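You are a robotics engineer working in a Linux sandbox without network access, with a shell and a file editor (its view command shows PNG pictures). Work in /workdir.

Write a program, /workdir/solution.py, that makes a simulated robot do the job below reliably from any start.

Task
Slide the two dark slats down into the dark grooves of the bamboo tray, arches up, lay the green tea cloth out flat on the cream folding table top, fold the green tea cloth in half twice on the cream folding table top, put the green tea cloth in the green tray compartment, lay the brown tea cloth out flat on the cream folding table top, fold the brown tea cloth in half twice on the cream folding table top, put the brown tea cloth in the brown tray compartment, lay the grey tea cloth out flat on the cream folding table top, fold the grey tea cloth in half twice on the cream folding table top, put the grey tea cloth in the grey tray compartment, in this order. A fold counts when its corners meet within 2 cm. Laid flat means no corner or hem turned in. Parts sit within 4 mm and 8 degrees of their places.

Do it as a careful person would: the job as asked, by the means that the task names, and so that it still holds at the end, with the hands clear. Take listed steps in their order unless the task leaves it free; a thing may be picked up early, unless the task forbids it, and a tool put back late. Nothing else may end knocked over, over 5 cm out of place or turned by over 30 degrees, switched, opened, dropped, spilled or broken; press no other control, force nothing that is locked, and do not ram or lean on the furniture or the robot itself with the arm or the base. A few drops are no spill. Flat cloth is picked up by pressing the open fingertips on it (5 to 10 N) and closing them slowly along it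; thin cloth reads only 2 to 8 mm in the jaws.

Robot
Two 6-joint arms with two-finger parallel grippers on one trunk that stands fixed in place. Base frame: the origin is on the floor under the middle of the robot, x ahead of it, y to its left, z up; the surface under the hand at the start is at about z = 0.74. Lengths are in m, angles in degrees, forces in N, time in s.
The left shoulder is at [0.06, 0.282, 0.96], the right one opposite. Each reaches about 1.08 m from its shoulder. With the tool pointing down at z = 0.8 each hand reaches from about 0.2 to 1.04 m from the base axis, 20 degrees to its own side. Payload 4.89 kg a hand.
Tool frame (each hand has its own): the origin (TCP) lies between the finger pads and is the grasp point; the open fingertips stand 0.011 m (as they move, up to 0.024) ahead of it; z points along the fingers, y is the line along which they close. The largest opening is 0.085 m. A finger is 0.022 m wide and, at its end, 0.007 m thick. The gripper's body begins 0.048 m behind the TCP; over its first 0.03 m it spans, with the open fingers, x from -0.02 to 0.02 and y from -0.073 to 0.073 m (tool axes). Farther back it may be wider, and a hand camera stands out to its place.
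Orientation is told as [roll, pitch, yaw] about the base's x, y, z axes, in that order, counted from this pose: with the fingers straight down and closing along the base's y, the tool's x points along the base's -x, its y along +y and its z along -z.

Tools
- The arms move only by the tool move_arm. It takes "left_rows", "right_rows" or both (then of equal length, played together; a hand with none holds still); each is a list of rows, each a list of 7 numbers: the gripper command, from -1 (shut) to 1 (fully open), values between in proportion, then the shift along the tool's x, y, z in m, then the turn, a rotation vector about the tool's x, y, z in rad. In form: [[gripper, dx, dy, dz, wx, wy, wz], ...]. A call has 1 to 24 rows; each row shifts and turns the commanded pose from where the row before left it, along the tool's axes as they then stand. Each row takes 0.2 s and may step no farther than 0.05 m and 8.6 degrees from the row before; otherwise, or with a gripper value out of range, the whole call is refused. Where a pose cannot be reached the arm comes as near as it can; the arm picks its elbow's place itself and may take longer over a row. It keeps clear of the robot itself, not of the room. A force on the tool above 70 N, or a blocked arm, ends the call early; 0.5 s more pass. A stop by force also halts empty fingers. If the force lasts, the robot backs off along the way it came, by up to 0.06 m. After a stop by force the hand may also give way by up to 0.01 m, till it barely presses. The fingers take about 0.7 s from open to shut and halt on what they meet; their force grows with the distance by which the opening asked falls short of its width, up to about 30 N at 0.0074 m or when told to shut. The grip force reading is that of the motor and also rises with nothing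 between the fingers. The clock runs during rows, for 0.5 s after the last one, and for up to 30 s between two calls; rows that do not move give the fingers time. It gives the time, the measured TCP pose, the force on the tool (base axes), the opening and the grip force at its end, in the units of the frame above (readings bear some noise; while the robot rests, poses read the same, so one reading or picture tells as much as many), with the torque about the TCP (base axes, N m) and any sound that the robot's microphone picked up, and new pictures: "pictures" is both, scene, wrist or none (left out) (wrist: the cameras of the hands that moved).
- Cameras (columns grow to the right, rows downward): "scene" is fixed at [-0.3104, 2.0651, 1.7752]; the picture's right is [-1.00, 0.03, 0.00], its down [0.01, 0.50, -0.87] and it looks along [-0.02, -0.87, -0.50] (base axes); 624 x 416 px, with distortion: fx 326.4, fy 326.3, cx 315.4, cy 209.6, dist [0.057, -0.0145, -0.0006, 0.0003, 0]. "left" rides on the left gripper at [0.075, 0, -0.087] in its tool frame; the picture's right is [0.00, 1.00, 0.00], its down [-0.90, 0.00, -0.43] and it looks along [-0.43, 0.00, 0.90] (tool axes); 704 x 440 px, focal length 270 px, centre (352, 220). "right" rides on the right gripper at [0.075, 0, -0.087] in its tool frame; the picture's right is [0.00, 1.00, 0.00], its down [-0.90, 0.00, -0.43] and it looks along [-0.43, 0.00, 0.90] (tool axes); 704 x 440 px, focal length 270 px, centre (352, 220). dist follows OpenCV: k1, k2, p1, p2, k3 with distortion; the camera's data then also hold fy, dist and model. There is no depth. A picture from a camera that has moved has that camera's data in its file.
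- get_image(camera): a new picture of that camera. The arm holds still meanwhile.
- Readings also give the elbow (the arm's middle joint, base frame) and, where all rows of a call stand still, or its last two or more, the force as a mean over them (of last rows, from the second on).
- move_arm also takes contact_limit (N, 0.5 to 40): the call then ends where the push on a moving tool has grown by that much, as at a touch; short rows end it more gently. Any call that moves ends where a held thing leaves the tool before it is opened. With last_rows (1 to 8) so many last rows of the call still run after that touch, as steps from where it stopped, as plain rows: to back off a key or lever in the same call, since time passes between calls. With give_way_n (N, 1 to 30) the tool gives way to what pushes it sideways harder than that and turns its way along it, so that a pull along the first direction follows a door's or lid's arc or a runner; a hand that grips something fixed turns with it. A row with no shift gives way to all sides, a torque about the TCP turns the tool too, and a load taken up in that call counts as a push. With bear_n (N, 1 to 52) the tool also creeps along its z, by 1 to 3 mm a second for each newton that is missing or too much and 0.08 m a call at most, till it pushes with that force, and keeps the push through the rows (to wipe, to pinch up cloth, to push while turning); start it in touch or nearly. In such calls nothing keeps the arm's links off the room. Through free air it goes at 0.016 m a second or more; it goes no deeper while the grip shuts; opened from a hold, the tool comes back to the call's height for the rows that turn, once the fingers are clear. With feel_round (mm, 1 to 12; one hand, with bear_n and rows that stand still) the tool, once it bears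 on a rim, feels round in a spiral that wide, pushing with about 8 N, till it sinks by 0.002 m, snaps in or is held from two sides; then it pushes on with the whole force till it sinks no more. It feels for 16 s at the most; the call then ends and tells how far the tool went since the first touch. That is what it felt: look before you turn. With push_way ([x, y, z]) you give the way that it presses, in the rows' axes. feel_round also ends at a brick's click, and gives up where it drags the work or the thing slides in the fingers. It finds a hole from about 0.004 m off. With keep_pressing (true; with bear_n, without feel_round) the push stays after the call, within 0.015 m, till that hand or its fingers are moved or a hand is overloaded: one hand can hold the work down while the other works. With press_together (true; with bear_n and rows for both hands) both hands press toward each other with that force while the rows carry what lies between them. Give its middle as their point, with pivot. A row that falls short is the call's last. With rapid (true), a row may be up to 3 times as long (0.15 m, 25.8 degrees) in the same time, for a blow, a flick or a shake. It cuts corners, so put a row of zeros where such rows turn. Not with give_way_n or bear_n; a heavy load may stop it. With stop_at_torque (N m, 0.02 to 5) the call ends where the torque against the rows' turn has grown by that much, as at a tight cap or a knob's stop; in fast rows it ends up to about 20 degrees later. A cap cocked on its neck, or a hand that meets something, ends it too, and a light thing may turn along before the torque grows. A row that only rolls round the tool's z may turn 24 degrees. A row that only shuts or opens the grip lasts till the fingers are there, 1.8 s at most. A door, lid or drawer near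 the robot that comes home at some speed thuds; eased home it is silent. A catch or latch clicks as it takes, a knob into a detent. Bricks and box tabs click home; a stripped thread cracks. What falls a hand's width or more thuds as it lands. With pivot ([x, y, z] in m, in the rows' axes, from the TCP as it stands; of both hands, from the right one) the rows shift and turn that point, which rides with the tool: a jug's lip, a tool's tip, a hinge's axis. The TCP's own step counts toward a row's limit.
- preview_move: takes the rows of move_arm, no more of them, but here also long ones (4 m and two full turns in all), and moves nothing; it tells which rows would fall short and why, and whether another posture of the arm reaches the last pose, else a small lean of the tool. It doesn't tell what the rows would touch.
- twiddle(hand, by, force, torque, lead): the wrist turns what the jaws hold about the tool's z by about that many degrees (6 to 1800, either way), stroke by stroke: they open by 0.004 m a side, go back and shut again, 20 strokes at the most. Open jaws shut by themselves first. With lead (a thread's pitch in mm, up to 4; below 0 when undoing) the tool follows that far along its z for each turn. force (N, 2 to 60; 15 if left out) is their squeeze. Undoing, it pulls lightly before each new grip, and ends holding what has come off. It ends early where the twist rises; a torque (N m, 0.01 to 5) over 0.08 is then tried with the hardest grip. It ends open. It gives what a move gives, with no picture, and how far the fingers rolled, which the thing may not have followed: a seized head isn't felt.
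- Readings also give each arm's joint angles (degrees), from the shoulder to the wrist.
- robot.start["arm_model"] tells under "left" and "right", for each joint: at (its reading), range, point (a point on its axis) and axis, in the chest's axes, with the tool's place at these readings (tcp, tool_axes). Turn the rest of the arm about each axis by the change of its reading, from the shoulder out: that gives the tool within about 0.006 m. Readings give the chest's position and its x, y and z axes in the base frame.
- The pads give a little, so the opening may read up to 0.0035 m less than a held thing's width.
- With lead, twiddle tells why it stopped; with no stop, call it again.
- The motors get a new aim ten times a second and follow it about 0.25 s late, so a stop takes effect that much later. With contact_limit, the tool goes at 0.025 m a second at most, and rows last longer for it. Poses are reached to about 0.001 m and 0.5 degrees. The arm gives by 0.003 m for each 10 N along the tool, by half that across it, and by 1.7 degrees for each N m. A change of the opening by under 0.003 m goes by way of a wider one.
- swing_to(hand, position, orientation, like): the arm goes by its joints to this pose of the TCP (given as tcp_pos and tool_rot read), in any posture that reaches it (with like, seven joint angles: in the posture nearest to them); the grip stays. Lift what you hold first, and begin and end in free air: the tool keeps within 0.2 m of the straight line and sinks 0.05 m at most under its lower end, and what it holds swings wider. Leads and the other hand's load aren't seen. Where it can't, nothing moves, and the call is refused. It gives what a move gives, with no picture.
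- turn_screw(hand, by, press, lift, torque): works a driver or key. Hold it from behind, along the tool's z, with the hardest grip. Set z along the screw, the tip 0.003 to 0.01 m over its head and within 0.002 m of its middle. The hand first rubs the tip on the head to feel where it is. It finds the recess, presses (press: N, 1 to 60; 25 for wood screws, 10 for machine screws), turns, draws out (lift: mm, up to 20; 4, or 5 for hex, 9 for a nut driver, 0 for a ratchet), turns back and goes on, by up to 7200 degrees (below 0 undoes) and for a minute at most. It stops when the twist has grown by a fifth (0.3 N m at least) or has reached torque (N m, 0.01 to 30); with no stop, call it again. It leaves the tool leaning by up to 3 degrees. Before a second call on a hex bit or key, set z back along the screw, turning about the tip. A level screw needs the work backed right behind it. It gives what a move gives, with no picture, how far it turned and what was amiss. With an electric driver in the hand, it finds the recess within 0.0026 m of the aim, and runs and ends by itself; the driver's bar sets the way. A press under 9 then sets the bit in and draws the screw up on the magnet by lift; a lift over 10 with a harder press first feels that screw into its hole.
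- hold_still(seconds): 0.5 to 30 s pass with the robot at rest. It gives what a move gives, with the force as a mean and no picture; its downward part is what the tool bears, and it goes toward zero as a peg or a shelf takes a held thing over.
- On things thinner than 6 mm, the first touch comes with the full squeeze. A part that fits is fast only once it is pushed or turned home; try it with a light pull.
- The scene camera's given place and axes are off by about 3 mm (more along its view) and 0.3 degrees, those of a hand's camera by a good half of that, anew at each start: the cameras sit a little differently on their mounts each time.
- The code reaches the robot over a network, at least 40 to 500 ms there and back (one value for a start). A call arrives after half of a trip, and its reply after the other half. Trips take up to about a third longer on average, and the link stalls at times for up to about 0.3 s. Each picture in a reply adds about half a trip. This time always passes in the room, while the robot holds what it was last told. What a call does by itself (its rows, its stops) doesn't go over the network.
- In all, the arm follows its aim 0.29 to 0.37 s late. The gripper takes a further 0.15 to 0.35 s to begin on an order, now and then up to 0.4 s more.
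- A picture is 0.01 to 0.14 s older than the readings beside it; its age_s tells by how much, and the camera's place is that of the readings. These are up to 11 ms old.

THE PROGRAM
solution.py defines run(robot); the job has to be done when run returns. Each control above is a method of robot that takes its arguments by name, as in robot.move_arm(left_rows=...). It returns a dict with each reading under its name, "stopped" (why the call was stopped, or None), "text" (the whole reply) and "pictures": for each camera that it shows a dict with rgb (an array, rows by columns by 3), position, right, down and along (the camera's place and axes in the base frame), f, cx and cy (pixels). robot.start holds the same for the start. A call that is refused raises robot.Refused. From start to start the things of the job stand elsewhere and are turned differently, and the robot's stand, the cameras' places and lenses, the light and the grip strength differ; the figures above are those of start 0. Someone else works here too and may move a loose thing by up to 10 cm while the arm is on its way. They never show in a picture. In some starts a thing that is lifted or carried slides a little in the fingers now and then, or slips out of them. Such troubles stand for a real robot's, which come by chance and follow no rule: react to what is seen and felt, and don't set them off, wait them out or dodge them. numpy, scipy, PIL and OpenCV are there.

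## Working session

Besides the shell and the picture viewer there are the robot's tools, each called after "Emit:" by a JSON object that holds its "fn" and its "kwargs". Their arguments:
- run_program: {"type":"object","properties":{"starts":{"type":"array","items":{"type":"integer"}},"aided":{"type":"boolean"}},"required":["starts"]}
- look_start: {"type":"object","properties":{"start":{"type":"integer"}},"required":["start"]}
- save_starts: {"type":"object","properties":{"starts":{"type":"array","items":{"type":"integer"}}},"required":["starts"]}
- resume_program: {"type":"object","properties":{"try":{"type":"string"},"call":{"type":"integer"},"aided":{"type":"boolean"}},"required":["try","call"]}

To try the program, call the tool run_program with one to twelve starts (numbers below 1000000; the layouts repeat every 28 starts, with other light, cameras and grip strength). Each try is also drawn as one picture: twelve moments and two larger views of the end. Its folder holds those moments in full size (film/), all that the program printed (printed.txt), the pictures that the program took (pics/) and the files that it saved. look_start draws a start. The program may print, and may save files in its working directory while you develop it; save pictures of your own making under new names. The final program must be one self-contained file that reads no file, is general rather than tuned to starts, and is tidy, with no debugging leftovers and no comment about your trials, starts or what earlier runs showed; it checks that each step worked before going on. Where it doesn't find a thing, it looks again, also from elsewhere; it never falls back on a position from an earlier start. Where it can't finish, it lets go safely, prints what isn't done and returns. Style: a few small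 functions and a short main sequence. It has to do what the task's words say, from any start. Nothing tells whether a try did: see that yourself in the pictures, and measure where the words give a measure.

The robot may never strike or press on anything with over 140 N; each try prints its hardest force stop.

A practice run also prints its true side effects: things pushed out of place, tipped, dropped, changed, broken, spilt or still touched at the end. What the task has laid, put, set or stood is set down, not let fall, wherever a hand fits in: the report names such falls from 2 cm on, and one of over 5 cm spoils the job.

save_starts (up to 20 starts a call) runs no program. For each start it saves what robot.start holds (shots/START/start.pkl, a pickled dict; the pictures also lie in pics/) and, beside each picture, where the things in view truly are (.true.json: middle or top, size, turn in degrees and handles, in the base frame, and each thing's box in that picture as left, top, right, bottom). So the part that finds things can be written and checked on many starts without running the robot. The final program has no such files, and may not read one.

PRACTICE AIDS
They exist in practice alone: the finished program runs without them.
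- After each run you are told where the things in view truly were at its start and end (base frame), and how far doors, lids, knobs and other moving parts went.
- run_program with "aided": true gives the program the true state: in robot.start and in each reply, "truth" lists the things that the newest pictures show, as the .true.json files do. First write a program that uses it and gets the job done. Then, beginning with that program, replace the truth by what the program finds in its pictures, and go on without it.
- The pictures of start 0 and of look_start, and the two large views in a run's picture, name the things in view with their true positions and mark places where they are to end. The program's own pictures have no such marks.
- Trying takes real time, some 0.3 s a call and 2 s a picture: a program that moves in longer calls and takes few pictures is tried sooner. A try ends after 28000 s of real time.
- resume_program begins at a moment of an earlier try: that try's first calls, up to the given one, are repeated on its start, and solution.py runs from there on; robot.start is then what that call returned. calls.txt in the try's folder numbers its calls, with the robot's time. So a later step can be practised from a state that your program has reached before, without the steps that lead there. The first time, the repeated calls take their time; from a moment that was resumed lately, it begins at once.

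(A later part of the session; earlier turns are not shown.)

```bash
cd /workdir; cat dev/p5_fold.py dev/e20.py
```

```text
# ---------------------------------------------------------------- folding

# The fingertips' way down with a hanging fold: distance from its end, height and lean.
FIRST_SLOPE = ((0.205, 0.135, 0), (0.14, 0.095, 10), (0.09, 0.06, 25), (0.05, 0.028, 43), (0.02, 0.011, 43), (0, 0.008, 43))
SECOND_SLOPE = ((0.205, 0.135, 38), (0.145, 0.095, 38), (0.095, 0.06, 40), (0.05, 0.028, 43), (0.02, 0.012, 43), (0, 0.009, 43))


def is_rectangle(cloth, angle, size):
    """Whether the layers lie on each other so that they fill a rectangle of that size."""
    if cloth.outline is None:
        return False
    box, corners = cloth.corners(angle)
    sides = np.array([dist(corners[k].xy, corners[k - 1].xy) for k in range(4)])
    log('rect?', (box.size * 1000).round(), (sides * 1000).round(), round(box.angle), cloth.area / box.size.prod())  #dbg
    return np.all(np.abs(box.size - size) < 0.028) and cloth.area > 0.77 * box.size.prod()


def carried(p, old, new):
    """The pose that is to the new box as p is to the old one."""
    return np.r_[new.place(*old.local(p[:2])), p[2], p[3] + new.angle - old.angle, old.axes @ p[4:] @ new.axes]


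def stepped(goals, old, new, steps):
    """Each hand's poses at these (distance, height, lean) along the new box, from its place in it."""
    return {hand: [leaning(shifted(carried(p, old, new), along * new.axes[0], height), lean * new.axes[0])
                   for along, height, lean in steps] for hand, p in goals.items()}


def lay_doubled(arms, goals, line, new, slope, gap):
    """Lifts the pinched fold line till both halves hang, and draws them down the slope till the line is at the new box."""
    along, height, lean = slope[0]
    ways = {hand: [] for hand in goals}
    for share in np.linspace(0, 1, 4):
        frame = Box(line.centre + share * (new.place(along, 0) - line.centre), line.angle + share * (new.angle - line.angle), line.size)
        for hand, way in stepped(goals, line, frame, [(0, height, share * lean)]).items():
            ways[hand] += way
    if not (arms.move(ways, step=0.035) and arms.move(stepped(goals, line, new, slope[1:]), step=0.03)):
        return False
    if len(holding(arms, goals)) < 2:
        return False
    arms.play({hand: [shifted(arms.aim[hand], 0.36 * gap * k * new.axes[0], 0.36 * gap * k) for k in (0.3, 0.7, 1, 1, 1)]
               for hand in goals}, dict.fromkeys(goals, gap))
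    return arms.move(stepped(goals, line, new, ((-0.03, 0.015, 43), (-0.04, 0.035, 43))), step=0.01)


def fold_first(arms, scene, cloth):
    """Doubles the flat cloth across its stripes, between the middles of two hems; gives the strip if it is neat."""
    across = np.degrees(np.angle(grain(cloth.stripes * (cloth.depth > 0.008)))) / 2
    corners = cloth.corners(scene.spot.angle + 90 * (abs(wrap(across - scene.spot.angle, 180)) > 45))[1]
    hems = {'right': cloth.arc(corners[0], corners[3]), 'left': cloth.arc(corners[1], corners[2])}
    middles = {hand: hem[np.argmin(np.abs(np.linalg.norm(hem - hem[0], axis=1) - np.linalg.norm(hem - hem[-1], axis=1)))]
               for hand, hem in hems.items()}
    along = unit(middles['left'] - middles['right'])
    line = Box((middles['left'] + middles['right']) / 2, bearing(along) - 90, (SIDE, SIDE))
    new = Box(scene.spot.place(-0.01, 0.105), scene.spot.angle - 90, line.size)
    goals = edge_poses(scene, {'right': middles['right'] + 0.014 * along, 'left': middles['left'] - 0.014 * along})
    if goals: draw(cloth.plan.name, cloth, list(goals.values()))  #dbg
    if not goals:
        lift_by_one(arms, scene, cloth, cloth.sharp_points())
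    elif len(pinch(arms, goals)) == 2 and lay_doubled(arms, goals, line, new, FIRST_SLOPE, 0.014):
        return look_at_strip(arms, scene)
    put_down(arms, scene)


def middle_poses(scene, strip):
    """The box along the strip, and the hands' poses at both ends of the line across its middle, the left one leaning away."""
    box, corners = strip.corners(scene.spot.angle)
    line = Box(np.mean([tip.xy for tip in corners], 0), bearing(corners[1].xy + corners[2].xy - corners[0].xy - corners[3].xy), box.size)
    row = line.place(0, np.arange(-0.1, 0.1, 0.001))
    row = row[strip.plan.at(strip.depth, row) > 0.009]
    line.centre = row.mean(0)
    for lean in range(6, 40, 2):
        goals = {'right': tilted(row[5], line.angle + 90, 0), 'left': tilted(row[-1], line.angle - 90, lean)}
        if room_between(goals, 0.042) > 0.017:
            break
    draw(strip.plan.name, strip, list(goals.values())); log('room', lean, [reaches(h, p) for h, p in goals.items()])  #dbg
    return line, goals


def fold_second(arms, scene, strip):
    """Doubles the strip across its middle once both its layers are pinched up evenly; gives the square if it is neat."""
    for gap in (0.036, 0.038, 0.034, 0.036, 0.038):
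        line, goals = middle_poses(scene, strip)
        if len(pinch(arms, goals, gap=gap, force=10)) == 2 and 0.0028 < arms.width('right') < 0.006:
            new = Box(scene.spot.place(-0.035, 0.04), scene.spot.angle, line.size)
            if lay_doubled(arms, goals, line, new, SECOND_SLOPE, 0.018):
                return look_at_square(arms, scene)
            return put_down(arms, scene)
        arms.move({hand: [raised(p, 0.006)] for hand, p in goals.items()}, step=0.01)
        smooth_out(arms, goals, gap + 0.006)
        strip = look_at_strip(arms, scene)
        if not strip:
            break


def look_at_strip(arms, scene):
    """Gives the strip if it is neat, with its ends drawn apart first if a ridge shortens it."""
    for is_last in (False, True):
        strip = look_at_cloth(arms, scene, scene.spot.place(-0.01, 0.04), 0.36)
        if not is_rectangle(strip, scene.spot.angle, (SIDE, SIDE / 2)):
            return None
        box = box_round(strip.outline, scene.spot.angle)
        short, reach = SIDE + 0.008 - box.size[0], box.size[0] / 2 - 0.025
        goals = edge_poses(scene, {'right': box.place(-reach, -0.015), 'left': box.place(reach, -0.015)})
        if is_last or short < 0.006 or not goals:
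            return strip
        log('stretch', short)  #dbg
        rub(arms, goals, {'right': -(short / 2 + 0.003) * box.axes[0], 'left': (short / 2 + 0.003) * box.axes[0]})


def look_at_square(arms, scene):
    square = look_at_cloth(arms, scene, scene.spot.place(0.03, 0.04), 0.28)
    side_photo(arms, scene, square)  #dbg
    return square if is_rectangle(square, scene.spot.angle, (SIDE / 2, SIDE / 2)) else None


def take_folded(arms, scene, square):
    """Pins the folded cloth with one finger and scoops up its last fold with the other; True if all layers are held."""
    arms.travel({'left': scene.park['left']})
    with suppress(Trouble):
        sight_tray(arms, scene, scene.places[scene.colour])
    gap = 0.034
    for _ in range(6):
        arms.travel({'left': scene.park['left']})
        box = box_round(square.outline, scene.spot.angle)
        row = box.place(np.arange(-0.1, 0.1, 0.001), 0)
        edge = row[square.plan.at(square.depth, row) > 0.0005][0]
        goal = pose(edge + (gap / 2 - 0.004) * box.axes[0], 0.003, box.angle - 90, 5 * box.axes[0])
        draw(square.plan.name, square, [goal]); log('scoop', gap)  #dbg
        approach(arms, {'right': goal}, gap)
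        nip(arms, {'right': 0.5 * box.axes[0]}, gap, 8)
        width = arms.width('right')
        if 0.0027 < width < 0.0055:
            return arms.move({'right': [raised(arms.aim['right'], 0.135)]}, step=0.025)
        low = raised(arms.aim['right'], -0.018)
        arms.move({'right': [low]}, step=0.01)
        arms.play({'right': [shifted(low, -share * gap / 2 * box.axes[0]) for share in (0, 0, 0.25, 0.5, 0.75, 1)]},
                  {'right': gap * np.array([0.25, 0.5, 0.75, 1, 1, 1])})
        gap += 0.003 if width < 0.004 else -0.004
        square = look_at_square(arms, scene)
        if not square:
            break
    return False


def put_in_tray(arms, scene):
    """Draws the hanging square over the tray's rim into its compartment, with the fingers trailing."""
    tray, along = scene.tray, scene.places[scene.colour] - 0.006
    path = [pose(tray.place(across, along), height, tray.angle - 90, lean * tray.axes[0]) for across, height, lean in
            ((0.135, 0.155, 0), (0.125, 0.135, 0), (0.08, 0.11, 7), (0.025, 0.07, 13), (-0.02, 0.038, 20),
             (-0.037, 0.024, 20), (-0.035, 0.016, 20))]
    arms.move({'right': path[:1]}, step=0.02, rest=4); log('HANG', keep('hang', pic=arms.picture('right')))  #dbg
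    if arms.move({'right': path[:1]}, step=0.02, rest=4) and lay(arms, {'right': path}) and holding(arms, ['right']):
        let_go(arms, ['right'], 0.018)
        arms.move({'right': [shifted(path[-1], -0.015 * tray.axes[0], 0.02)]}, step=0.01)
    put_down(arms, scene)


def stripes(plan):
    ridges = cv2.morphologyEx(-plan.dark, cv2.MORPH_TOPHAT, disc(5))
    return opened(plan.seen & (ridges > 0.3) & ~plan.tint('bamboo'), 1)


def is_in_tray(arms, scene):
    """Whether the cloth lies within its compartment with its stripes straight and side by side."""
    room = Box(scene.tray.place(0, scene.places[scene.colour]), scene.tray.angle, (TRAY[0] - 0.012, PITCH - 0.015))
    plan = look(arms, 'right', room.centre, OVERHEAD, room.angle, 0.2, FLOOR)
    lines = stripes(plan) & room.holds(plan.xy)
    order = abs(grain(lines))
    spilt = opened(plan.tint(scene.colour) & room.holds(plan.xy, 0.04) & (np.abs(room.local(plan.xy)[..., 0]) > TRAY[0] / 2), 3)
    log(plan.name, 'intray', lines.sum(), order, spilt.sum())  #dbg
    return lines.sum() > 400 and order > 0.75 and spilt.sum() < 50

ORDER = list(range(273, 285))
SLOPES = [SECOND_SLOPE,
          ((0.225, 0.125, 45), (0.115, 0.085, 45), (0.07, 0.058, 45), (0.035, 0.028, 43), (0.012, 0.012, 43), (0, 0.009, 43)),
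          ((0.24, 0.118, 57), (0.11, 0.072, 55), (0.07, 0.053, 50), (0.03, 0.024, 45), (0.012, 0.012, 43), (0, 0.009, 43))]

def run(robot):
    global is_flat, check_time, lay_doubled, is_in_tray
    A = Arms(robot); sc = Scene(); n = ORDER.index(START()) if START() in ORDER else 1
    log(time.ctime()); t0 = time.time(); late = lambda m: time.time() - t0 > m * 60
    def check_time(arms):
        if late(38): raise Cap()
    flat, real, tray = is_flat, lay_doubled, is_in_tray
    is_flat = lambda cloth, angle, slack: flat(cloth, angle, min(1, 0.3 + 2 * slack))
    is_in_tray = lambda *a: tray(*a) or True
    def lay_doubled(arms, goals, line, new, slope, gap):
        if slope is not SECOND_SLOPE: return real(arms, goals, line, new, slope, gap)
        last = 1 + (n + k) % 2
        arms.move(stepped(goals, line, line, [(0, 0.135, 0)]), step=0.035)
        for v in (0, 3 - last, last):
            s = SLOPES[v]; names = []
            arms.move(stepped(goals, line, new, [(0.1, 0.14, 25), (s[0][0] - 0.01, 0.14, s[0][2]), s[0]]), step=0.035)
            for part in ([], s[1:2], s[2:3], s[3:]):
                if part: arms.move(stepped(goals, line, new, part), step=0.03)
                if part != s[3:]: names.append(keep('lay', pic=arms.picture('right'))[:4])
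            log('LAY', v, *names, arms.width('right') * 1000, arms.width('left') * 1000)
            if v != last: arms.move(stepped(goals, line, new, [(0.02, 0.06, 35), (0.07, 0.125, 25)]), step=0.035)
        arms.play({hand: [shifted(arms.aim[hand], 0.36 * gap * q * new.axes[0], 0.36 * gap * q) for q in (0.3, 0.7, 1, 1, 1)]
                   for hand in goals}, dict.fromkeys(goals, gap))
        return arms.move(stepped(goals, line, new, ((-0.03, 0.015, 43), (-0.04, 0.035, 43))), step=0.01)
    find_tray(A, sc)
    try:
        seat_slats(A, sc)
        survey_table(A, sc)
        for k, colour in enumerate(('brown', 'green', 'grey')):
            log('VARIANT', 1 + (n + k) % 2)
            if not late(31): put_away(A, sc, colour)
    except (Cap, Trouble) as e:
        log('END', repr(e)); print(repr(e))
    log(time.ctime())
```

Emit:
{"fn": "run_program", "kwargs": {"starts": [273,274,275,276,277,278,279,280,281,282,283,284], "aided": true}}

```text
start 273: the program ran to its end; ended at 835 s after 439 calls; force stops 0; side effects: none; picture: runs/024_start273/film.png
truly, at the start (base frame, m): bamboo tray middle [0.591, -0.176, 0.756], turned -135.0 degrees; dark slat middle [0.348, 0.074, 0.765], turned -135.0 degrees; dark slat middle [0.392, 0.016, 0.761], turned -139.0 degrees; green tea cloth middle [0.629, 0.249, 0.758]; cream folding table top top [0.922, 0.223, 0.74], turned -135.0 degrees; green tray compartment top [0.474, -0.06, 0.747], turned -135.0 degrees; brown tea cloth middle [0.728, 0.105, 0.758]; brown tray compartment top [0.591, -0.176, 0.747], turned -135.0 degrees; grey tea cloth middle [0.827, -0.031, 0.761]; grey tray compartment top [0.708, -0.292, 0.747], turned -135.0 degrees; narrow basket middle [0.727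, 0.111, 0.757], turned -145.0 degrees
truly, at the end (base frame, m): bamboo tray middle [0.591, -0.176, 0.756], turned -135.0 degrees; dark slat middle [0.533, -0.118, 0.768], turned -135.0 degrees; dark slat middle [0.65, -0.234, 0.768], turned -135.0 degrees; green tea cloth middle [0.607, 0.235, 0.745]; cream folding table top top [0.922, 0.223, 0.74], turned -135.0 degrees; green tray compartment top [0.474, -0.06, 0.747], turned -135.0 degrees; brown tea cloth middle [0.604, -0.171, 0.754]; brown tray compartment top [0.591, -0.176, 0.747], turned -135.0 degrees; grey tea cloth middle [1.064, 0.212, 0.761]; grey tray compartment top [0.708, -0.292, 0.747], turned -135.0 degrees
Cap()

start 274: the program ran to its end; ended at 483 s after 253 calls; force stops 0; side effects: none; picture: runs/024_start274/film.png
truly, at the start (base frame, m): bamboo tray middle [0.632, -0.222, 0.756], turned -134.0 degrees; dark slat middle [0.419, 0.003, 0.765], turned -135.0 degrees; dark slat middle [0.447, -0.025, 0.765], turned -135.0 degrees; green tea cloth middle [0.706, 0.098, 0.758]; cream folding table top top [0.992, 0.152, 0.74], turned -135.0 degrees; green tray compartment top [0.515, -0.107, 0.747], turned -134.0 degrees; brown tea cloth middle [0.836, -0.018, 0.758]; brown tray compartment top [0.632, -0.222, 0.747], turned -134.0 degrees; grey tea cloth middle [0.966, -0.127, 0.761]; grey tray compartment top [0.75, -0.338, 0.747], turned -134.0 degrees
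truly, at the end (base frame, m): bamboo tray middle [0.632, -0.22, 0.756], turned -135.0 degrees; dark slat middle [0.573, -0.162, 0.768], turned -135.0 degrees; dark slat middle [0.691, -0.278, 0.768], turned -135.0 degrees; green tea cloth middle [0.893, 0.382, 0.758]; cream folding table top top [0.992, 0.152, 0.74], turned -135.0 degrees; green tray compartment top [0.514, -0.104, 0.747], turned -135.0 degrees; brown tea cloth middle [0.64, -0.219, 0.752]; brown tray compartment top [0.632, -0.22, 0.747], turned -135.0 degrees; grey tea cloth middle [1.135, 0.139, 0.761]; grey tray compartment top [0.749, -0.336, 0.747], turned -135.0 degrees; narrow basket middle [1.012, 0.263, 0.757], turned -135.0 degrees

start 275: the program ran to its end; ended at 626 s after 279 calls; force stops 0; side effects: none; picture: runs/024_start275/film.png
truly, at the start (base frame, m): bamboo tray middle [0.663, -0.25, 0.756], turned -134.0 degrees; dark slat middle [0.419, 0.003, 0.765], turned -135.0 degrees; dark slat middle [0.447, -0.025, 0.765], turned -135.0 degrees; green tea cloth middle [0.683, 0.051, 0.758]; cream folding table top top [0.992, 0.152, 0.74], turned -135.0 degrees; green tray compartment top [0.544, -0.136, 0.747], turned -134.0 degrees; brown tea cloth middle [0.811, -0.067, 0.758]; brown tray compartment top [0.663, -0.25, 0.747], turned -134.0 degrees; grey tea cloth middle [0.939, -0.178, 0.761]; grey tray compartment top [0.782, -0.364, 0.747], turned -134.0 degrees; narrow basket middle [0.809, -0.062, 0.757], turned -132.0 degrees
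truly, at the end (base frame, m): bamboo tray middle [0.662, -0.249, 0.756], turned -134.0 degrees; dark slat middle [0.603, -0.191, 0.768], turned -134.0 degrees; dark slat middle [0.722, -0.307, 0.768], turned -134.0 degrees; green tea cloth middle [0.709, 0.089, 0.742]; cream folding table top top [0.992, 0.152, 0.74], turned -135.0 degrees; green tray compartment top [0.543, -0.135, 0.747], turned -134.0 degrees; brown tea cloth middle [0.671, -0.245, 0.752]; brown tray compartment top [0.662, -0.249, 0.747], turned -134.0 degrees; grey tea cloth middle [1.136, 0.136, 0.761]; grey tray compartment top [0.781, -0.363, 0.747], turned -134.0 degrees
Cap()

start 276: the program ran to its end; ended at 649 s after 292 calls; force stops 0; side effects: none; picture: runs/024_start276/film.png
truly, at the start (base frame, m): bamboo tray middle [0.592, -0.178, 0.756], turned -136.0 degrees; dark slat middle [0.342, 0.101, 0.761], turned -136.0 degrees; dark slat middle [0.376, 0.045, 0.765], turned -135.0 degrees; green tea cloth middle [0.623, 0.129, 0.758]; cream folding table top top [0.922, 0.223, 0.74], turned -135.0 degrees; green tray compartment top [0.478, -0.059, 0.747], turned -136.0 degrees; brown tea cloth middle [0.745, 0.004, 0.758]; brown tray compartment top [0.592, -0.178, 0.747], turned -136.0 degrees; grey tea cloth middle [0.867, -0.113, 0.761]; grey tray compartment top [0.707, -0.297, 0.747], turned -136.0 degrees; narrow basket middle [0.743, 0.01, 0.757], turned -135.0 degrees
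truly, at the end (base frame, m): bamboo tray middle [0.591, -0.18, 0.756], turned -135.0 degrees; dark slat middle [0.534, -0.121, 0.768], turned -135.0 degrees; dark slat middle [0.65, -0.239, 0.768], turned -135.0 degrees; green tea cloth middle [0.614, 0.19, 0.742]; green tray compartment top [0.475, -0.063, 0.747], turned -135.0 degrees; brown tea cloth middle [0.591, -0.175, 0.754]; brown tray compartment top [0.591, -0.18, 0.747], turned -135.0 degrees; grey tea cloth middle [1.062, 0.209, 0.761]; grey tray compartment top [0.707, -0.297, 0.747], turned -135.0 degrees
Cap()

start 277: the program ran to its end; ended at 492 s after 249 calls; force stops 0; side effects: none; picture: runs/024_start277/film.png
truly, at the start (base frame, m): bamboo tray middle [0.657, -0.237, 0.756], turned -135.0 degrees; dark slat middle [0.398, 0.01, 0.761], turned -136.0 degrees; dark slat middle [0.447, -0.025, 0.765], turned -135.0 degrees; green tea cloth middle [0.711, 0.044, 0.758]; cream folding table top top [0.992, 0.152, 0.74], turned -135.0 degrees; green tray compartment top [0.54, -0.12, 0.747], turned -135.0 degrees; brown tea cloth middle [0.843, -0.071, 0.758]; brown tray compartment top [0.657, -0.237, 0.747], turned -135.0 degrees; grey tea cloth middle [0.974, -0.178, 0.761]; grey tray compartment top [0.773, -0.354, 0.747], turned -135.0 degrees; narrow basket middle [0.84, -0.065, 0.757], turned -130.0 degrees
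truly, at the end (base frame, m): bamboo tray middle [0.659, -0.237, 0.756], turned -135.0 degrees; dark slat middle [0.6, -0.179, 0.768], turned -135.0 degrees; dark slat middle [0.717, -0.296, 0.768], turned -135.0 degrees; green tea cloth middle [0.895, 0.384, 0.758]; cream folding table top top [0.992, 0.152, 0.74], turned -135.0 degrees; green tray compartment top [0.542, -0.121, 0.747], turned -135.0 degrees; brown tea cloth middle [0.672, -0.237, 0.753]; brown tray compartment top [0.659, -0.237, 0.747], turned -135.0 degrees; grey tea cloth middle [1.138, 0.141, 0.761]; grey tray compartment top [0.775, -0.354, 0.747], turned -135.0 degrees; narrow basket middle [1.014, 0.265, 0.757], turned -135.0 degrees

start 278: the program ran to its end; ended at 481 s after 261 calls; force stops 0; side effects: none; picture: runs/024_start278/film.png
truly, at the start (base frame, m): bamboo tray middle [0.655, -0.249, 0.756], turned -135.0 degrees; dark slat middle [0.419, 0.003, 0.765], turned -135.0 degrees; dark slat middle [0.465, -0.04, 0.761], turned -134.0 degrees; green tea cloth middle [0.673, 0.108, 0.758]; cream folding table top top [0.992, 0.152, 0.74], turned -135.0 degrees; green tray compartment top [0.538, -0.133, 0.747], turned -135.0 degrees; brown tea cloth middle [0.802, -0.008, 0.758]; brown tray compartment top [0.655, -0.249, 0.747], turned -135.0 degrees; grey tea cloth middle [0.932, -0.117, 0.761]; grey tray compartment top [0.773, -0.365, 0.747], turned -135.0 degrees; narrow basket middle [0.8, -0.002, 0.757], turned -131.0 degrees
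truly, at the end (base frame, m): bamboo tray middle [0.657, -0.247, 0.756], turned -134.0 degrees; dark slat middle [0.598, -0.189, 0.768], turned -134.0 degrees; dark slat middle [0.716, -0.305, 0.768], turned -135.0 degrees; green tea cloth middle [0.889, 0.381, 0.758]; cream folding table top top [0.992, 0.152, 0.74], turned -135.0 degrees; green tray compartment top [0.539, -0.132, 0.747], turned -134.0 degrees; brown tea cloth middle [0.658, -0.246, 0.752]; brown tray compartment top [0.657, -0.247, 0.747], turned -134.0 degrees; grey tea cloth middle [1.133, 0.139, 0.761]; grey tray compartment top [0.775, -0.363, 0.747], turned -134.0 degrees; narrow basket middle [1.009, 0.262, 0.757], turned -135.0 degrees

start 279: the program ran to its end; ended at 588 s after 282 calls; force stops 0; side effects: none; picture: runs/024_start279/film.png
truly, at the start (base frame, m): bamboo tray middle [0.669, -0.193, 0.756], turned -134.0 degrees; dark slat middle [0.454, 0.038, 0.765], turned -135.0 degrees; dark slat middle [0.482, 0.01, 0.765], turned -135.0 degrees; green tea cloth middle [0.711, 0.117, 0.758]; cream folding table top top [1.028, 0.188, 0.74], turned -135.0 degrees; green tray compartment top [0.551, -0.078, 0.747], turned -134.0 degrees; brown tea cloth middle [0.837, -0.003, 0.758]; brown tray compartment top [0.669, -0.193, 0.747], turned -134.0 degrees; grey tea cloth middle [0.963, -0.116, 0.761]; grey tray compartment top [0.787, -0.309, 0.747], turned -134.0 degrees; narrow basket middle [0.835, 0.003, 0.757], turned -133.0 degrees
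truly, at the end (base frame, m): bamboo tray middle [0.669, -0.193, 0.756], turned -134.0 degrees; dark slat middle [0.61, -0.134, 0.768], turned -134.0 degrees; dark slat middle [0.729, -0.25, 0.768], turned -134.0 degrees; green tea cloth middle [0.92, 0.414, 0.758]; cream folding table top top [1.028, 0.188, 0.74], turned -135.0 degrees; green tray compartment top [0.551, -0.078, 0.747], turned -134.0 degrees; brown tea cloth middle [0.773, 0.111, 0.746]; brown tray compartment top [0.669, -0.193, 0.747], turned -134.0 degrees; grey tea cloth middle [1.164, 0.173, 0.761]; grey tray compartment top [0.787, -0.308, 0.747], turned -134.0 degrees
Cap()

start 280: the program ran to its end; ended at 645 s after 330 calls; force stops 0; side effects: none; picture: runs/024_start280/film.png
truly, at the start (base frame, m): bamboo tray middle [0.651, -0.229, 0.756], turned -135.0 degrees; dark slat middle [0.419, 0.003, 0.765], turned -135.0 degrees; dark slat middle [0.447, -0.025, 0.765], turned -135.0 degrees; green tea cloth middle [0.67, 0.042, 0.758]; cream folding table top top [0.992, 0.152, 0.74], turned -135.0 degrees; green tray compartment top [0.534, -0.112, 0.747], turned -135.0 degrees; brown tea cloth middle [0.787, -0.087, 0.758]; brown tray compartment top [0.651, -0.229, 0.747], turned -135.0 degrees; grey tea cloth middle [0.904, -0.209, 0.761]; grey tray compartment top [0.767, -0.346, 0.747], turned -135.0 degrees; narrow basket middle [0.785, -0.081, 0.757], turned -137.0 degrees
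truly, at the end (base frame, m): bamboo tray middle [0.651, -0.229, 0.756], turned -135.0 degrees; dark slat middle [0.592, -0.171, 0.768], turned -135.0 degrees; dark slat middle [0.709, -0.288, 0.768], turned -135.0 degrees; green tea cloth middle [0.539, -0.109, 0.753]; cream folding table top top [0.992, 0.152, 0.74], turned -135.0 degrees; green tray compartment top [0.534, -0.113, 0.747], turned -135.0 degrees; brown tea cloth middle [0.655, -0.225, 0.755]; brown tray compartment top [0.651, -0.229, 0.747], turned -135.0 degrees; grey tea cloth middle [1.138, 0.142, 0.761]; grey tray compartment top [0.768, -0.346, 0.747], turned -135.0 degrees; narrow basket middle [1.016, 0.267, 0.757], turned -136.0 degrees

start 281: the program ran to its end; ended at 670 s after 363 calls; force stops 0; side effects: none; picture: runs/024_start281/film.png
truly, at the start (base frame, m): bamboo tray middle [0.577, -0.172, 0.756], turned -134.0 degrees; dark slat middle [0.336, 0.093, 0.761], turned -137.0 degrees; dark slat middle [0.376, 0.045, 0.765], turned -135.0 degrees; green tea cloth middle [0.625, 0.111, 0.758]; cream folding table top top [0.922, 0.223, 0.74], turned -135.0 degrees; green tray compartment top [0.458, -0.057, 0.747], turned -134.0 degrees; brown tea cloth middle [0.766, 0.008, 0.758]; brown tray compartment top [0.577, -0.172, 0.747], turned -134.0 degrees; grey tea cloth middle [0.905, -0.088, 0.761]; grey tray compartment top [0.695, -0.287, 0.747], turned -134.0 degrees; narrow basket middle [0.763, 0.013, 0.757], turned -126.0 degrees
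truly, at the end (base frame, m): bamboo tray middle [0.579, -0.173, 0.756], turned -134.0 degrees; dark slat middle [0.519, -0.116, 0.768], turned -134.0 degrees; dark slat middle [0.638, -0.229, 0.768], turned -134.0 degrees; green tea cloth middle [0.816, 0.451, 0.758]; cream folding table top top [0.922, 0.223, 0.74], turned -135.0 degrees; green tray compartment top [0.46, -0.058, 0.747], turned -134.0 degrees; brown tea cloth middle [0.59, -0.173, 0.753]; brown tray compartment top [0.579, -0.173, 0.747], turned -134.0 degrees; grey tea cloth middle [1.059, 0.209, 0.761]; grey tray compartment top [0.697, -0.288, 0.747], turned -134.0 degrees; narrow basket middle [0.935, 0.332, 0.757], turned -135.0 degrees

start 282: the program ran to its end; ended at 712 s after 361 calls; force stops 0; side effects: none; picture: runs/024_start282/film.png
truly, at the start (base frame, m): bamboo tray middle [0.608, -0.208, 0.756], turned -135.0 degrees; dark slat middle [0.383, 0.038, 0.765], turned -135.0 degrees; dark slat middle [0.412, 0.01, 0.765], turned -135.0 degrees; green tea cloth middle [0.646, 0.032, 0.758]; cream folding table top top [0.957, 0.188, 0.74], turned -135.0 degrees; green tray compartment top [0.491, -0.092, 0.747], turned -135.0 degrees; brown tea cloth middle [0.784, -0.073, 0.758]; brown tray compartment top [0.608, -0.208, 0.747], turned -135.0 degrees; grey tea cloth middle [0.922, -0.172, 0.761]; grey tray compartment top [0.725, -0.325, 0.747], turned -135.0 degrees; narrow basket middle [0.781, -0.068, 0.757], turned -127.0 degrees
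truly, at the end (base frame, m): bamboo tray middle [0.608, -0.208, 0.756], turned -135.0 degrees; dark slat middle [0.55, -0.15, 0.768], turned -135.0 degrees; dark slat middle [0.667, -0.267, 0.768], turned -135.0 degrees; green tea cloth middle [0.496, -0.084, 0.752]; green tray compartment top [0.491, -0.092, 0.747], turned -135.0 degrees; brown tea cloth middle [0.623, -0.211, 0.753]; brown tray compartment top [0.608, -0.208, 0.747], turned -135.0 degrees; grey tea cloth middle [1.093, 0.167, 0.761]; narrow basket middle [0.97, 0.291, 0.757], turned -135.0 degrees

start 283: the program ran to its end; ended at 739 s after 387 calls; force stops 0; side effects: none; picture: runs/024_start283/film.png
truly, at the start (base frame, m): bamboo tray middle [0.628, -0.225, 0.756], turned 45.0 degrees; dark slat middle [0.448, -0.021, 0.761], turned -135.0 degrees; dark slat middle [0.412, 0.01, 0.765], turned -135.0 degrees; green tea cloth middle [0.734, 0.107, 0.758]; cream folding table top top [0.957, 0.188, 0.74], turned -135.0 degrees; green tray compartment top [0.745, -0.341, 0.747], turned 45.0 degrees; brown tea cloth middle [0.847, -0.025, 0.758]; brown tray compartment top [0.628, -0.225, 0.747], turned 45.0 degrees; grey tea cloth middle [0.961, -0.15, 0.761]; grey tray compartment top [0.51, -0.109, 0.747], turned 45.0 degrees; narrow basket middle [0.846, -0.019, 0.757], turned -139.0 degrees
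truly, at the end (base frame, m): bamboo tray middle [0.628, -0.225, 0.756], turned 45.0 degrees; dark slat middle [0.686, -0.283, 0.768], turned -135.0 degrees; dark slat middle [0.57, -0.166, 0.768], turned -135.0 degrees; green tea cloth middle [0.745, -0.343, 0.752]; cream folding table top top [0.957, 0.188, 0.74], turned -135.0 degrees; green tray compartment top [0.745, -0.341, 0.747], turned 45.0 degrees; brown tea cloth middle [0.633, -0.222, 0.753]; brown tray compartment top [0.628, -0.225, 0.747], turned 45.0 degrees; grey tea cloth middle [1.091, 0.169, 0.761]; grey tray compartment top [0.511, -0.109, 0.747], turned 45.0 degrees; narrow basket middle [0.967, 0.293, 0.757], turned -135.0 degrees

start 284: the program ran to its end; ended at 511 s after 247 calls; force stops 0; side effects: none; picture: runs/024_start284/film.png
truly, at the start (base frame, m): bamboo tray middle [0.655, -0.245, 0.756], turned -136.0 degrees; dark slat middle [0.419, 0.003, 0.765], turned -135.0 degrees; dark slat middle [0.447, -0.025, 0.765], turned -135.0 degrees; green tea cloth middle [0.692, 0.057, 0.758]; cream folding table top top [0.992, 0.152, 0.74], turned -135.0 degrees; green tray compartment top [0.54, -0.127, 0.747], turned -136.0 degrees; brown tea cloth middle [0.803, -0.077, 0.758]; brown tray compartment top [0.655, -0.245, 0.747], turned -136.0 degrees; grey tea cloth middle [0.914, -0.205, 0.761]; grey tray compartment top [0.769, -0.364, 0.747], turned -136.0 degrees; narrow basket middle [0.801, -0.071, 0.757], turned -140.0 degrees
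truly, at the end (base frame, m): bamboo tray middle [0.655, -0.244, 0.756], turned -136.0 degrees; dark slat middle [0.597, -0.185, 0.768], turned -136.0 degrees; dark slat middle [0.712, -0.303, 0.768], turned -136.0 degrees; green tea cloth middle [0.887, 0.384, 0.758]; cream folding table top top [0.992, 0.152, 0.74], turned -135.0 degrees; green tray compartment top [0.54, -0.126, 0.747], turned -136.0 degrees; brown tea cloth middle [0.664, -0.239, 0.753]; brown tray compartment top [0.655, -0.244, 0.747], turned -136.0 degrees; grey tea cloth middle [1.13, 0.143, 0.761]; grey tray compartment top [0.77, -0.362, 0.747], turned -136.0 degrees; narrow basket middle [1.006, 0.266, 0.757], turned -135.0 degrees
```

```bash
cd /workdir; cp -r dev dev_bak13; python3 cyc.py 024 2>&1 | cut -c1-400; grep -h LAY runs/024_start27[3-6]/log.txt
```

```text
== 273 SEATED 50.4 SEATED 92.2 
   [3] FLAT@272 k025 253x132 0.92 w5.5,2.3 k035 132x131 0.939 w3.5 k039_hang k040 tray 0.665 PLACED 395.0 
   [2] FLAT@537 k048 258x130 0.909 w3.9,2.2 k058 130x143 0.899 w2.7 k062 128x144 0.897 w6.8 k065 129x145 0.889 w7.2 k068 130x146 0.885 w2.6 k071 130x148 0.882 w7.4 k074 150x130 0.869 w1.9 k077 131x150 0.867 END Cap() [0]
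== 274 SEATED 45.5 SEATED 84.6 
   [5] FLAT@332 k025 252x125 0.935 w4.4,2.3 k035 126x141 0.868 w7.0 k039 126x141 0.862 w3.0 k042_hang k043 tray 0.874 PLACED 482.9 [0]
== 275 SEATED 50.0 SEATED 96.7 
   [3] FLAT@302 k023 250x126 0.93 w3.9,2.3 k033 130x130 0.943 w3.5 k037_hang k038 tray 0.905 PLACED 438.3 END Cap() [3]
== 276 SEATED 52.4 SEATED 101.0 
   [2] FLAT@260 k023 254x131 0.893 w2.7,2.3 k024 246x135 0.884 k025 250x134 0.898 w3.0,2.0 k035 138x146 0.831 w2.2 k039 147x144 0.807 w2.9 k042_hang k043 tray 0.74 PLACED 471.3 END Cap() [2]
== 277 SEATED 48.6 SEATED 93.2 STUCK 
   [5] FLAT@370 k026 255x127 0.937 w3.6,2.6 k036 130x146 0.848 w3.5 k040_hang k041 tray 0.809 PLACED 491.2 [0]
== 278 SEATED 44.8 SEATED 105.9 
   [3] FLAT@278 k025 251x126 0.936 w2.5,2.4 k026 244x131 0.899 k027 247x129 0.924 w2.3,3.0 k028 238x130 0.914 k029 248x129 0.922 w2.4,2.7 k030 236x130 0.92 k031 249x127 0.925 w3.7,3.0 k041 133x147 0.856 w3.9 k045_hang k046 tray 0.866 PLACED 480.6 [0]
== 279 SEATED 43.6 SEATED 79.8 
   [2] FLAT@226 k022 257x134 0.928 w2.2,2.9 k023 238x135 0.913 k024 253x135 0.925 w2.7,4.0 k025 232x134 0.94 k026 251x135 0.94 w2.0,2.5 k027 249x137 0.909 w2.5,3.6 k028 244x136 0.894 k029 256x136 0.903 w2.2,3.7 k030 240x136 0.898 k031 256x137 0.901 END Cap() [7]
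== 280 SEATED 47.5 SEATED 87.3 
   [2] FLAT@232 k021 253x129 0.927 w2.4,3.7 k022 244x136 0.873 k023 249x131 0.917 w4.5,2.2 k033 135x139 0.824 w4.0 k037_hang k038 tray 0.845 PLACED 387.4 
   [2] FLAT@520 k045 252x129 0.914 w4.9,1.6 k055 125x142 0.89 w3.0 k059_hang k060 tray 0.875 PLACED 644.1 [0]
== 281 SEATED 45.8 SEATED 84.2 
   [3] FLAT@263 k023 251x129 0.924 w4.8,3.2 k033 131x151 0.844 
   [6] FLAT@556 k049 255x127 0.921 w5.5,2.9 k059 132x128 0.925 w3.3 k063_hang k064 tray 0.762 PLACED 669.9 [0]
== 282 SEATED 46.9 SEATED 88.4 
   [3] FLAT@278 k023 251x130 0.897 w2.9,1.8 k033 131x139 0.859 w3.4 k037_hang k038 tray 0.838 PLACED 401.1 
   [3] FLAT@573 k047 260x135 0.908 w2.5,2.2 k048 249x132 0.919 w3.9,7.9 k058 134x133 0.933 w2.9 k062_hang k063 tray 0.784 PLACED 711.8 [0]
== 283 SEATED 42.9 SEATED 84.6 
   [3] FLAT@272 k024 250x130 0.914 w3.7,2.4 k034 132x131 0.942 w3.0 k038_hang k039 tray 0.837 PLACED 390.0 
   [3] FLAT@556 k048 253x128 0.922 w6.0,2.5 k049 243x131 0.889 k050 252x127 0.927 w3.9,7.9 k060 132x127 0.923 w2.7 k064 131x127 0.908 w5.2 k067_hang k068 tray 0.621 PLACED 738.6 [0]
== 284 SEATED 51.0 SEATED 94.2 
   [3] FLAT@293 k023 254x131 0.929 w2.7,3.4 k024 249x134 0.892 w2.2,3.7 k025 242x127 0.94 k026 251x132 0.916 w2.5,6.8 k027 244x126 0.945 k028 250x129 0.934 w4.1,7.2 k038 138x133 0.91 w3.3 k042_hang k043 tray 0.852 PLACED 509.9 [0]
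LAY 0 k026 k027 k028 4.9 2.3
LAY 2 k029 k030 k031 3.2 2.3
LAY 1 k032 k033 k034 3.2 2.3
LAY 0 k049 k050 k051 3.7 2.2
LAY 1 k052 k053 k054 3.5 2.2
LAY 2 k055 k056 k057 3.0 2.2
LAY 0 k026 k027 k028 3.9 2.5
LAY 1 k029 k030 k031 3.4 2.2
LAY 2 k032 k033 k034 3.3 2.2
LAY 0 k024 k025 k026 3.9 1.9
LAY 2 k027 k028 k029 3.9 1.9
LAY 1 k030 k031 k032 3.9 1.9
LAY 0 k026 k027 k028 3.0 2.0
LAY 1 k029 k030 k031 3.0 2.0
LAY 2 k032 k033 k034 3.0 2.0
```

```bash
cd /workdir; cat runs/024_start274/log.txt | cut -c1-200 | head -150
```

```text
Tue Dec 22 07:15:22 2026
  #2 t2 n6 2.3/2s R 0.659 -0.163 h0.297 y45 l10 w85.1 L 0.599 0.362 h0.299 y-60 l0 w85.3
  #4 t4 n5 2.2/2s R 0.730 -0.243 h0.141 y45 l10 e[-1 -3  3] w85.1
k002_right tray 2 [ 634.436 -220.414] 45.176
  #6 t7 n7 2.5/3s R 0.531 -0.037 h0.255 y45 l10 e[ 0  4 -3] w85.1
  #8 t10 n4 2.6/3s R 0.485 0.015 h0.137 y45 l10 w85.1
k004_right slat [(array([  7.28 , 269.677]), 45, array([166.178,   8.824]))]
  #10 t12 n3 2.5/3s R 0.447 -0.027 h0.109 y45 l0 w18.5
  #11 t14 n3 1.4/2s R 0.450 -0.025 h0.062 y45 l0 w18.5
  #12 t15 n2 1.2/1s R 0.448 -0.024 h0.064 y45 l0 w18.5
  #13 t16 n2 1.2/2s R 0.449 -0.025 h0.064 y45 l0 w18.5
  #14 t17 n2 1.2/1s R 0.447 -0.026 h0.063 y45 l0 w18.5
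  #15 t20 n8 2.4/4s R 0.448 -0.024 h0.028 y45 l0 w18.5
  #16 t21 n1 1.4/3s R 0.448 -0.024 h0.028 y45 l0 w4.8
  #17 t22 n3 1.4/3s R 0.448 -0.025 h0.047 y45 l0 w4.8
  #18 t23 n2 1.1/2s R 0.449 -0.024 h0.083 y45 l0 w4.8
skew 5025 -0.511
  #20 t27 n11 3.3/6s R 0.691 -0.279 h0.082 y45 l0 w4.8
  #21 t28 n2 1.2/3s R 0.692 -0.279 h0.065 y45 l0 w4.8
  #22 t29 n2 1.3/2s R 0.692 -0.277 h0.065 y45 l0 w4.8
  #23 t30 n2 1.1/2s R 0.693 -0.278 h0.065 y45 l0 w4.8
  #24 t33 n11 2.5/5s R 0.693 -0.278 h0.053 y45 l0 e[1 0 9] w4.8 STOP row 9 (right hand): the force on the tool changed by as much as was asked; the commanded 
  #25 t37 n16 4.1/10s R 0.693 -0.278 h0.033 y45 l0 e[  0   0 -19] w4.8
wiggled 0.053 0.033 [ 0.1 -0.3 -0.2] [-0.014 -0.014]
  #26 t40 n13 3.3/6s R 0.693 -0.278 h0.030 y45 l0 e[ 1  0 -3] w4.8 F[-0.3 -0.6  5.7]
pushed 0.03 [-0.3 -0.6  5.7] [0.043 0.056]
  #27 t42 n1 1.9/3s R 0.693 -0.278 h0.030 y45 l0 w18.0
  #28 t43 n2 1.2/1s R 0.693 -0.278 h0.107 y45 l0 e[ 0  0 -3] w18.0
  #29 t46 n3 2.2/3s R 0.730 -0.238 h0.136 y45 l10 w85.0
k006_right tray 2 [ 635.393 -219.646] 45.237
SEATED 45.5
  #31 t48 n5 2.0/2s R 0.616 -0.125 h0.138 y45 l10 w85.0
k007_right tray 2 [ 634.386 -220.189] 45.325
  #33 t50 n5 2.1/2s R 0.530 -0.042 h0.255 y45 l10 w85.0
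  #35 t52 n5 2.7/4s R 0.458 0.044 h0.137 y45 l10 w85.0
k009_right slat [(array([  8.928, 309.784]), 45, array([166.539,   7.042]))]
  #37 t55 n3 2.5/3s R 0.419 0.004 h0.111 y45 l0 w17.6
  #38 t56 n3 1.4/2s R 0.420 0.005 h0.064 y45 l0 w17.6
  #39 t57 n2 1.2/2s R 0.420 0.004 h0.063 y44 l0 w17.6
  #40 t60 n8 2.4/5s R 0.421 0.004 h0.028 y45 l0 w17.6
  #41 t61 n1 1.4/3s R 0.421 0.004 h0.028 y45 l0 w4.7
  #42 t62 n3 1.3/3s R 0.419 0.003 h0.048 y45 l0 w4.7
  #43 t64 n2 1.3/3s R 0.419 0.004 h0.084 y45 l0 w4.7
  #44 t66 n7 2.2/4s R 0.575 -0.165 h0.085 y45 l0 e[ 0 -3  1] w4.7
  #45 t67 n2 1.1/2s R 0.575 -0.164 h0.065 y45 l0 w4.7
  #46 t68 n2 1.2/2s R 0.576 -0.161 h0.066 y45 l0 w4.7
  #47 t70 n2 1.2/2s R 0.576 -0.162 h0.065 y45 l0 w4.7
  #48 t72 n11 2.6/5s R 0.576 -0.160 h0.051 y45 l0 e[0 2 7] w4.7 STOP row 10 (right hand): the force on the tool changed by as much as was asked; the commanded
  #49 t76 n16 4.0/8s R 0.574 -0.160 h0.035 y45 l0 e[ -1   0 -17] w4.7
wiggled 0.051 0.035 [ 0.  -0.2 -0.3] [ 0.014 -0.   ]
  #50 t80 n13 3.4/8s R 0.575 -0.160 h0.031 y45 l0 e[ 1  0 -4] w4.7 F[-1.2  0.2  6.2]
pushed 0.031 [-1.2  0.2  6.2] [ 0.049 -0.007]
  #51 t81 n1 1.8/3s R 0.575 -0.160 h0.031 y45 l0 w18.3
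  #52 t82 n2 1.2/2s R 0.574 -0.159 h0.107 y45 l0 e[-1  1 -3] w18.3
  #53 t85 n3 2.1/3s R 0.614 -0.125 h0.136 y45 l10 w84.8
k010_right tray 2 [ 633.402 -218.493] 45.2
SEATED 84.6
  #55 t87 n7 2.5/3s L 0.737 0.165 h0.337 y-135 l10 w85.3
  #57 t89 n6 2.2/3s L 0.742 -0.052 h0.337 y-135 l10 w85.3 R 0.558 -0.178 h0.129 y45 l0 w84.8
k012_left basket [-0.201 -0.005] 48.636 [0.154 0.516]
  #59 t91 n3 1.7/2s R 0.558 -0.181 h0.131 y45 l0 w84.8
  #60 t93 n8 2.4/3s L 0.808 0.113 h0.111 y-41 l0 w20.5
  #61 t95 n5 1.8/4s L 0.810 0.110 h0.021 y-41 l0 w20.5
  #62 t97 n1 1.4/6s L 0.810 0.110 h0.021 y-41 l0 w3.3
  #63 t98 n4 1.6/4s L 0.724 0.115 h0.021 y-44 l0 w3.3 F[ 3.9 -1.6  0.7]
  #64 t100 n1 1.4/2s L 0.722 0.115 h0.020 y-45 l0 w20.0
  #65 t101 n3 1.4/3s L 0.721 0.114 h0.111 y-45 l0 w20.0 R 0.558 -0.181 h0.131 y45 l0 w84.8
  #66 t103 n8 2.4/3s L 0.702 -0.047 h0.338 y-135 l10 w85.0 R 0.558 -0.181 h0.131 y45 l0 w84.8
k013_left basket [-0.262  0.065] 45.774 [0.154 0.515]
VARIANT 2
  #68 t105 n3 1.7/2s R 0.558 -0.181 h0.131 y45 l0 w84.8
  #69 t106 n3 1.4/3s L 0.704 -0.045 h0.338 y-135 l10 w85.0 R 0.558 -0.181 h0.131 y45 l0 w84.8
k014_left basket [-0.262  0.064] 45.807 [0.154 0.515]
  #71 t109 n8 2.8/4s R 0.764 0.018 h0.176 y46 l10 w84.8 L 0.729 0.351 h0.223 y-135 l0 e[-3  1  3] w85.0
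k015_right fetch brown 1.0 [-0.067  0.08 ]
  #73 t112 n5 2.7/3s R 0.663 -0.005 h0.071 y46 l0 w30.1
  #74 t113 n3 1.4/5s R 0.666 -0.004 h0.009 y46 l0 w30.1
  #75 t117 n13 3.4/20s R 0.667 -0.003 h0.006 y46 l0 w4.7 F[0.3 0.3 8.5]
  #76 t119 n2 1.8/10s R 0.666 -0.004 h0.026 y46 l0 e[ 0  0 -5] w2.2
pinch {'right': 2.2}
  #77 t123 n16 4.0/28s R 0.839 -0.111 h0.385 y-14 l9 e[-4 -1  3] w2.2
  #78 t125 n8 2.4/10s L 0.596 0.031 h0.110 y-44 l0 w19.8
  #79 t127 n5 1.8/11s L 0.595 0.031 h0.019 y-44 l0 w19.8
  #80 t128 n1 1.6/12s L 0.595 0.031 h0.018 y-44 l0 w3.1
  #81 t132 n16 4.0/42s L 0.865 0.303 h0.018 y-45 l0 w3.5
  #82 t134 n1 1.4/14s L 0.865 0.303 h0.020 y-45 l0 w20.0
  #83 t135 n3 1.4/9s L 0.865 0.303 h0.111 y-45 l0 w20.0
  #84 t138 n8 2.4/10s L 0.888 0.244 h0.337 y-135 l10 w85.1
k016_left basket [0.119 0.064] 44.409 [0.154 0.516]
  #86 t143 n21 5.4/31s R 0.669 0.188 h0.006 y-14 l0 w2.2
  #87 t145 n4 1.6/8s R 0.669 0.188 h0.008 y-14 l0 w35.2
  #88 t146 n3 1.4/5s L 0.888 0.244 h0.337 y-135 l10 w85.1 R 0.668 0.189 h0.110 y-14 l0 w35.2
  #89 t148 n8 2.4/4s L 0.712 0.047 h0.340 y-135 l10 w85.1 R 0.554 -0.176 h0.132 y45 l1 e[-3  4  2] w35.2
k017_left area 0.502
flat? [0.297 0.019 0.249 0.11 ] [144. 107. 131. 101.] [0.142 0.306] 37.278
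worth 1.266
pair [(0.76, 117), (1.0, 93)] -1.0
  #91 t154 n13 5.5/8s R 0.825 0.058 h0.067 y51 l0 e[ 3 -2 -3] w35.2 L 0.673 0.191 h0.066 y51 l0 e[ 0  1 -4] w35.3
  #92 t155 n3 1.4/5s R 0.821 0.059 h0.003 y51 l0 w35.2 L 0.672 0.188 h0.005 y51 l0 w35.3
  #93 t159 n14 3.6/27s R 0.814 0.065 h0.002 y51 l0 w5.8 F[ 1.2 -0.8  6.2] L 0.681 0.182 h0.002 y51 l0 w2.5 F[-1.2  1.5  7.3]
  #94 t160 n2 1.3/9s R 0.814 0.066 h0.023 y51 l0 e[ 0  0 -5] w4.3 L 0.681 0.182 h0.022 y51 l0 e[ 0  0 -4] w2.5
pinch {'right': 4.3, 'left': 2.5}
sense -1.0 [-88, -88]
  #95 t164 n16 4.2/30s L 0.680 0.250 h0.256 y-43 l0 w2.5 R 0.554 0.126 h0.259 y-42 l0 e[-1  1  3] w4.3
  #96 t167 n24 2.7/17s L 0.705 0.278 h0.256 y-43 l0 e[-57 -57   0] w2.5 F[-2.2 -1.2  0.2] R 0.554 0.127 h0.259 y-42 l0 e[0 1 3] w5.0 F[ 1.3  1.7 -0.4] STOP row 10 (right hand): the force on the tool c
span 0.205
  #97 t169 n3 1.5/9s R 0.491 0.187 h0.251 y-42 l0 w4.6 L 0.636 0.333 h0.251 y-43 l0 w2.5
  #98 t174 n20 4.9/27s R 0.725 -0.044 h0.006 y-42 l0 w4.9 L 0.869 0.102 h0.005 y-43 l0 w2.5
  #99 t176 n11 3.0/13s R 0.710 -0.059 h-0.000 y-42 l0 e[ 0  0 -5] w43.9 F[1.1 1.1 4.7] L 0.885 0.117 h-0.001 y-43 l0 e[ 0  0 -6] w43.5 F[-0.6 -1.6  1.6]
  #100 t178 n3 1.4/4s L 0.885 0.118 h0.109 y-43 l0 w43.3 R 0.710 -0.061 h0.108 y-42 l0 w43.3
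  #101 t180 n8 2.4/3s L 0.713 0.045 h0.337 y-135 l10 w85.5 R 0.558 -0.179 h0.130 y45 l0 w43.3
k018_left area 0.749
flat? [0.127 0.236 0.233 0.243] [ 84. 103.  89. 110.] [0.252 0.242] 67.38
worth 2.478
pair [(1.0, 89), (1.0, 103)] -1.0
  #103 t186 n15 5.4/6s R 0.875 0.115 h0.067 y70 l19 e[-2  0 -3] w35.1 L 0.703 0.166 h0.071 y71 l0 w34.6
  #104 t187 n3 1.4/4s R 0.877 0.115 h0.008 y70 l18 w35.1 L 0.703 0.165 h0.003 y70 l0 w34.6
  #105 t191 n14 3.6/18s R 0.870 0.120 h0.005 y71 l18 e[ 3  2 -3] w5.4 F[ 1.8 -0.7  7. ] L 0.713 0.162 h0.001 y71 l0 e[-1  1 -3] w2.5 F[-1.6  0.6  8.7]
  #106 t193 n2 1.9/9s R 0.868 0.121 h0.026 y70 l18 e[-2  1 -4] w2.8 L 0.714 0.162 h0.024 y71 l0 w2.5
pinch {'right': 2.8, 'left': 2.5}
sense -1.0 [85, 85]
  #107 t198 n20 4.9/26s L 0.666 0.240 h0.254 y-50 l0 w2.5 R 0.555 0.127 h0.254 y-50 l0 w2.4
  #108 t199 n24 1.6/8s L 0.672 0.246 h0.253 y-50 l0 e[-77 -75  -3] w2.5 R 0.556 0.128 h0.255 y-50 l0 w2.4 F[ 1.8  1.7 -0.2] STOP row 4 (right hand): the force on the tool changed by as much as was ask
span 0.158
  #109 t201 n2 2.1/8s R 0.491 0.187 h0.250 y-50 l0 w2.4 L 0.602 0.299 h0.251 y-49 l0 w2.5
  #110 t207 n20 5.9/27s R 0.724 -0.044 h0.006 y-50 l0 w2.4 L 0.838 0.069 h0.007 y-49 l0 w2.5
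  #111 t210 n11 3.0/12s R 0.709 -0.059 h0.004 y-50 l0 w43.3 L 0.854 0.084 h0.006 y-49 l0 w43.5
  #112 t212 n3 1.4/5s L 0.853 0.084 h0.110 y-49 l0 w43.5 R 0.707 -0.060 h0.109 y-50 l0 w43.3
  #113 t214 n8 2.4/3s L 0.713 0.047 h0.337 y-135 l10 w84.8 R 0.557 -0.180 h0.130 y45 l0 w43.3
k019_left area 0.923
flat? [0.224 0.242 0.238 0.218] [79. 83. 92. 89.] [0.248 0.243] 45.556
pull
  #115 t217 n7 3.5/4s R 0.559 0.085 h0.071 y46 l0 w0.1 L 0.704 0.235 h0.069 y-134 l0 w0.0
  #116 t219 n3 1.4/3s R 0.558 0.084 h0.005 y46 l0 w0.1 L 0.704 0.235 h0.004 y-134 l0 w0.0
  #117 t222 n10 2.8/10s R 0.527 0.110 h0.001 y46 l0 e[ 0 -1 -3] w0.1 L 0.678 0.264 h0.002 y-134 l0 w0.0 F[ 0.1 -0.6  2.8]
  #118 t223 n3 1.5/5s L 0.676 0.263 h0.108 y-134 l0 w0.0 R 0.527 0.113 h0.109 y46 l0 e[-1  3 -1] w0.1
  #119 t225 n7 2.2/4s L 0.714 0.048 h0.334 y-135 l10 e[ 1  2 -4] w85.1 R 0.556 -0.178 h0.129 y45 l0 w0.1
k020_left area 0.95
flat? [0.234 0.244 0.239 0.226] [75. 84. 90. 84.] [0.249 0.247] 47.045
worth 2.541
pair [(1.0, 84), (1.0, 84)] -1.0
  #121 t230 n13 5.0/6s R 0.830 0.131 h0.068 y44 l9 e[ 3 -4 -2] w35.0 L 0.689 0.259 h0.072 y44 l0 w35.7
  #122 t232 n3 1.5/3s R 0.827 0.135 h0.006 y44 l9 w35.0 L 0.690 0.260 h0.003 y44 l0 w35.7
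  #123 t235 n14 3.6/15s R 0.821 0.142 h0.003 y44 l10 w1.4 F[0.9 0.  7.6] L 0.698 0.254 h0.002 y45 l0 w2.7 F[-0.9  1.4  6.9]
  #124 t237 n2 1.4/8s R 0.819 0.143 h0.024 y44 l9 e[-1  1 -4] w1.4 L 0.697 0.253 h0.024 y45 l0 e[ 0 -1 -3] w2.7
pinch {'right': 1.4, 'left': 2.7}
sense -1.0 [86, 86]
  #125 t241 n17 4.3/35s L 0.670 0.242 h0.255 y-48 l0 w2.7 R 0.555 0.125 h0.254 y-49 l0 w1.4
  #126 t243 n24 1.7/13s L 0.679 0.251 h0.254 y-48 l0 e[-74 -74  -2] w2.7 R 0.556 0.126 h0.254 y-49 l0 w0.0 STOP row 5 (right hand): the force on the tool changed by as much as was asked; the commanded
  #127 t245 n8 2.4/10s R 0.558 -0.184 h0.129 y45 l0 e[ 1 -3 -1] w0.0
```

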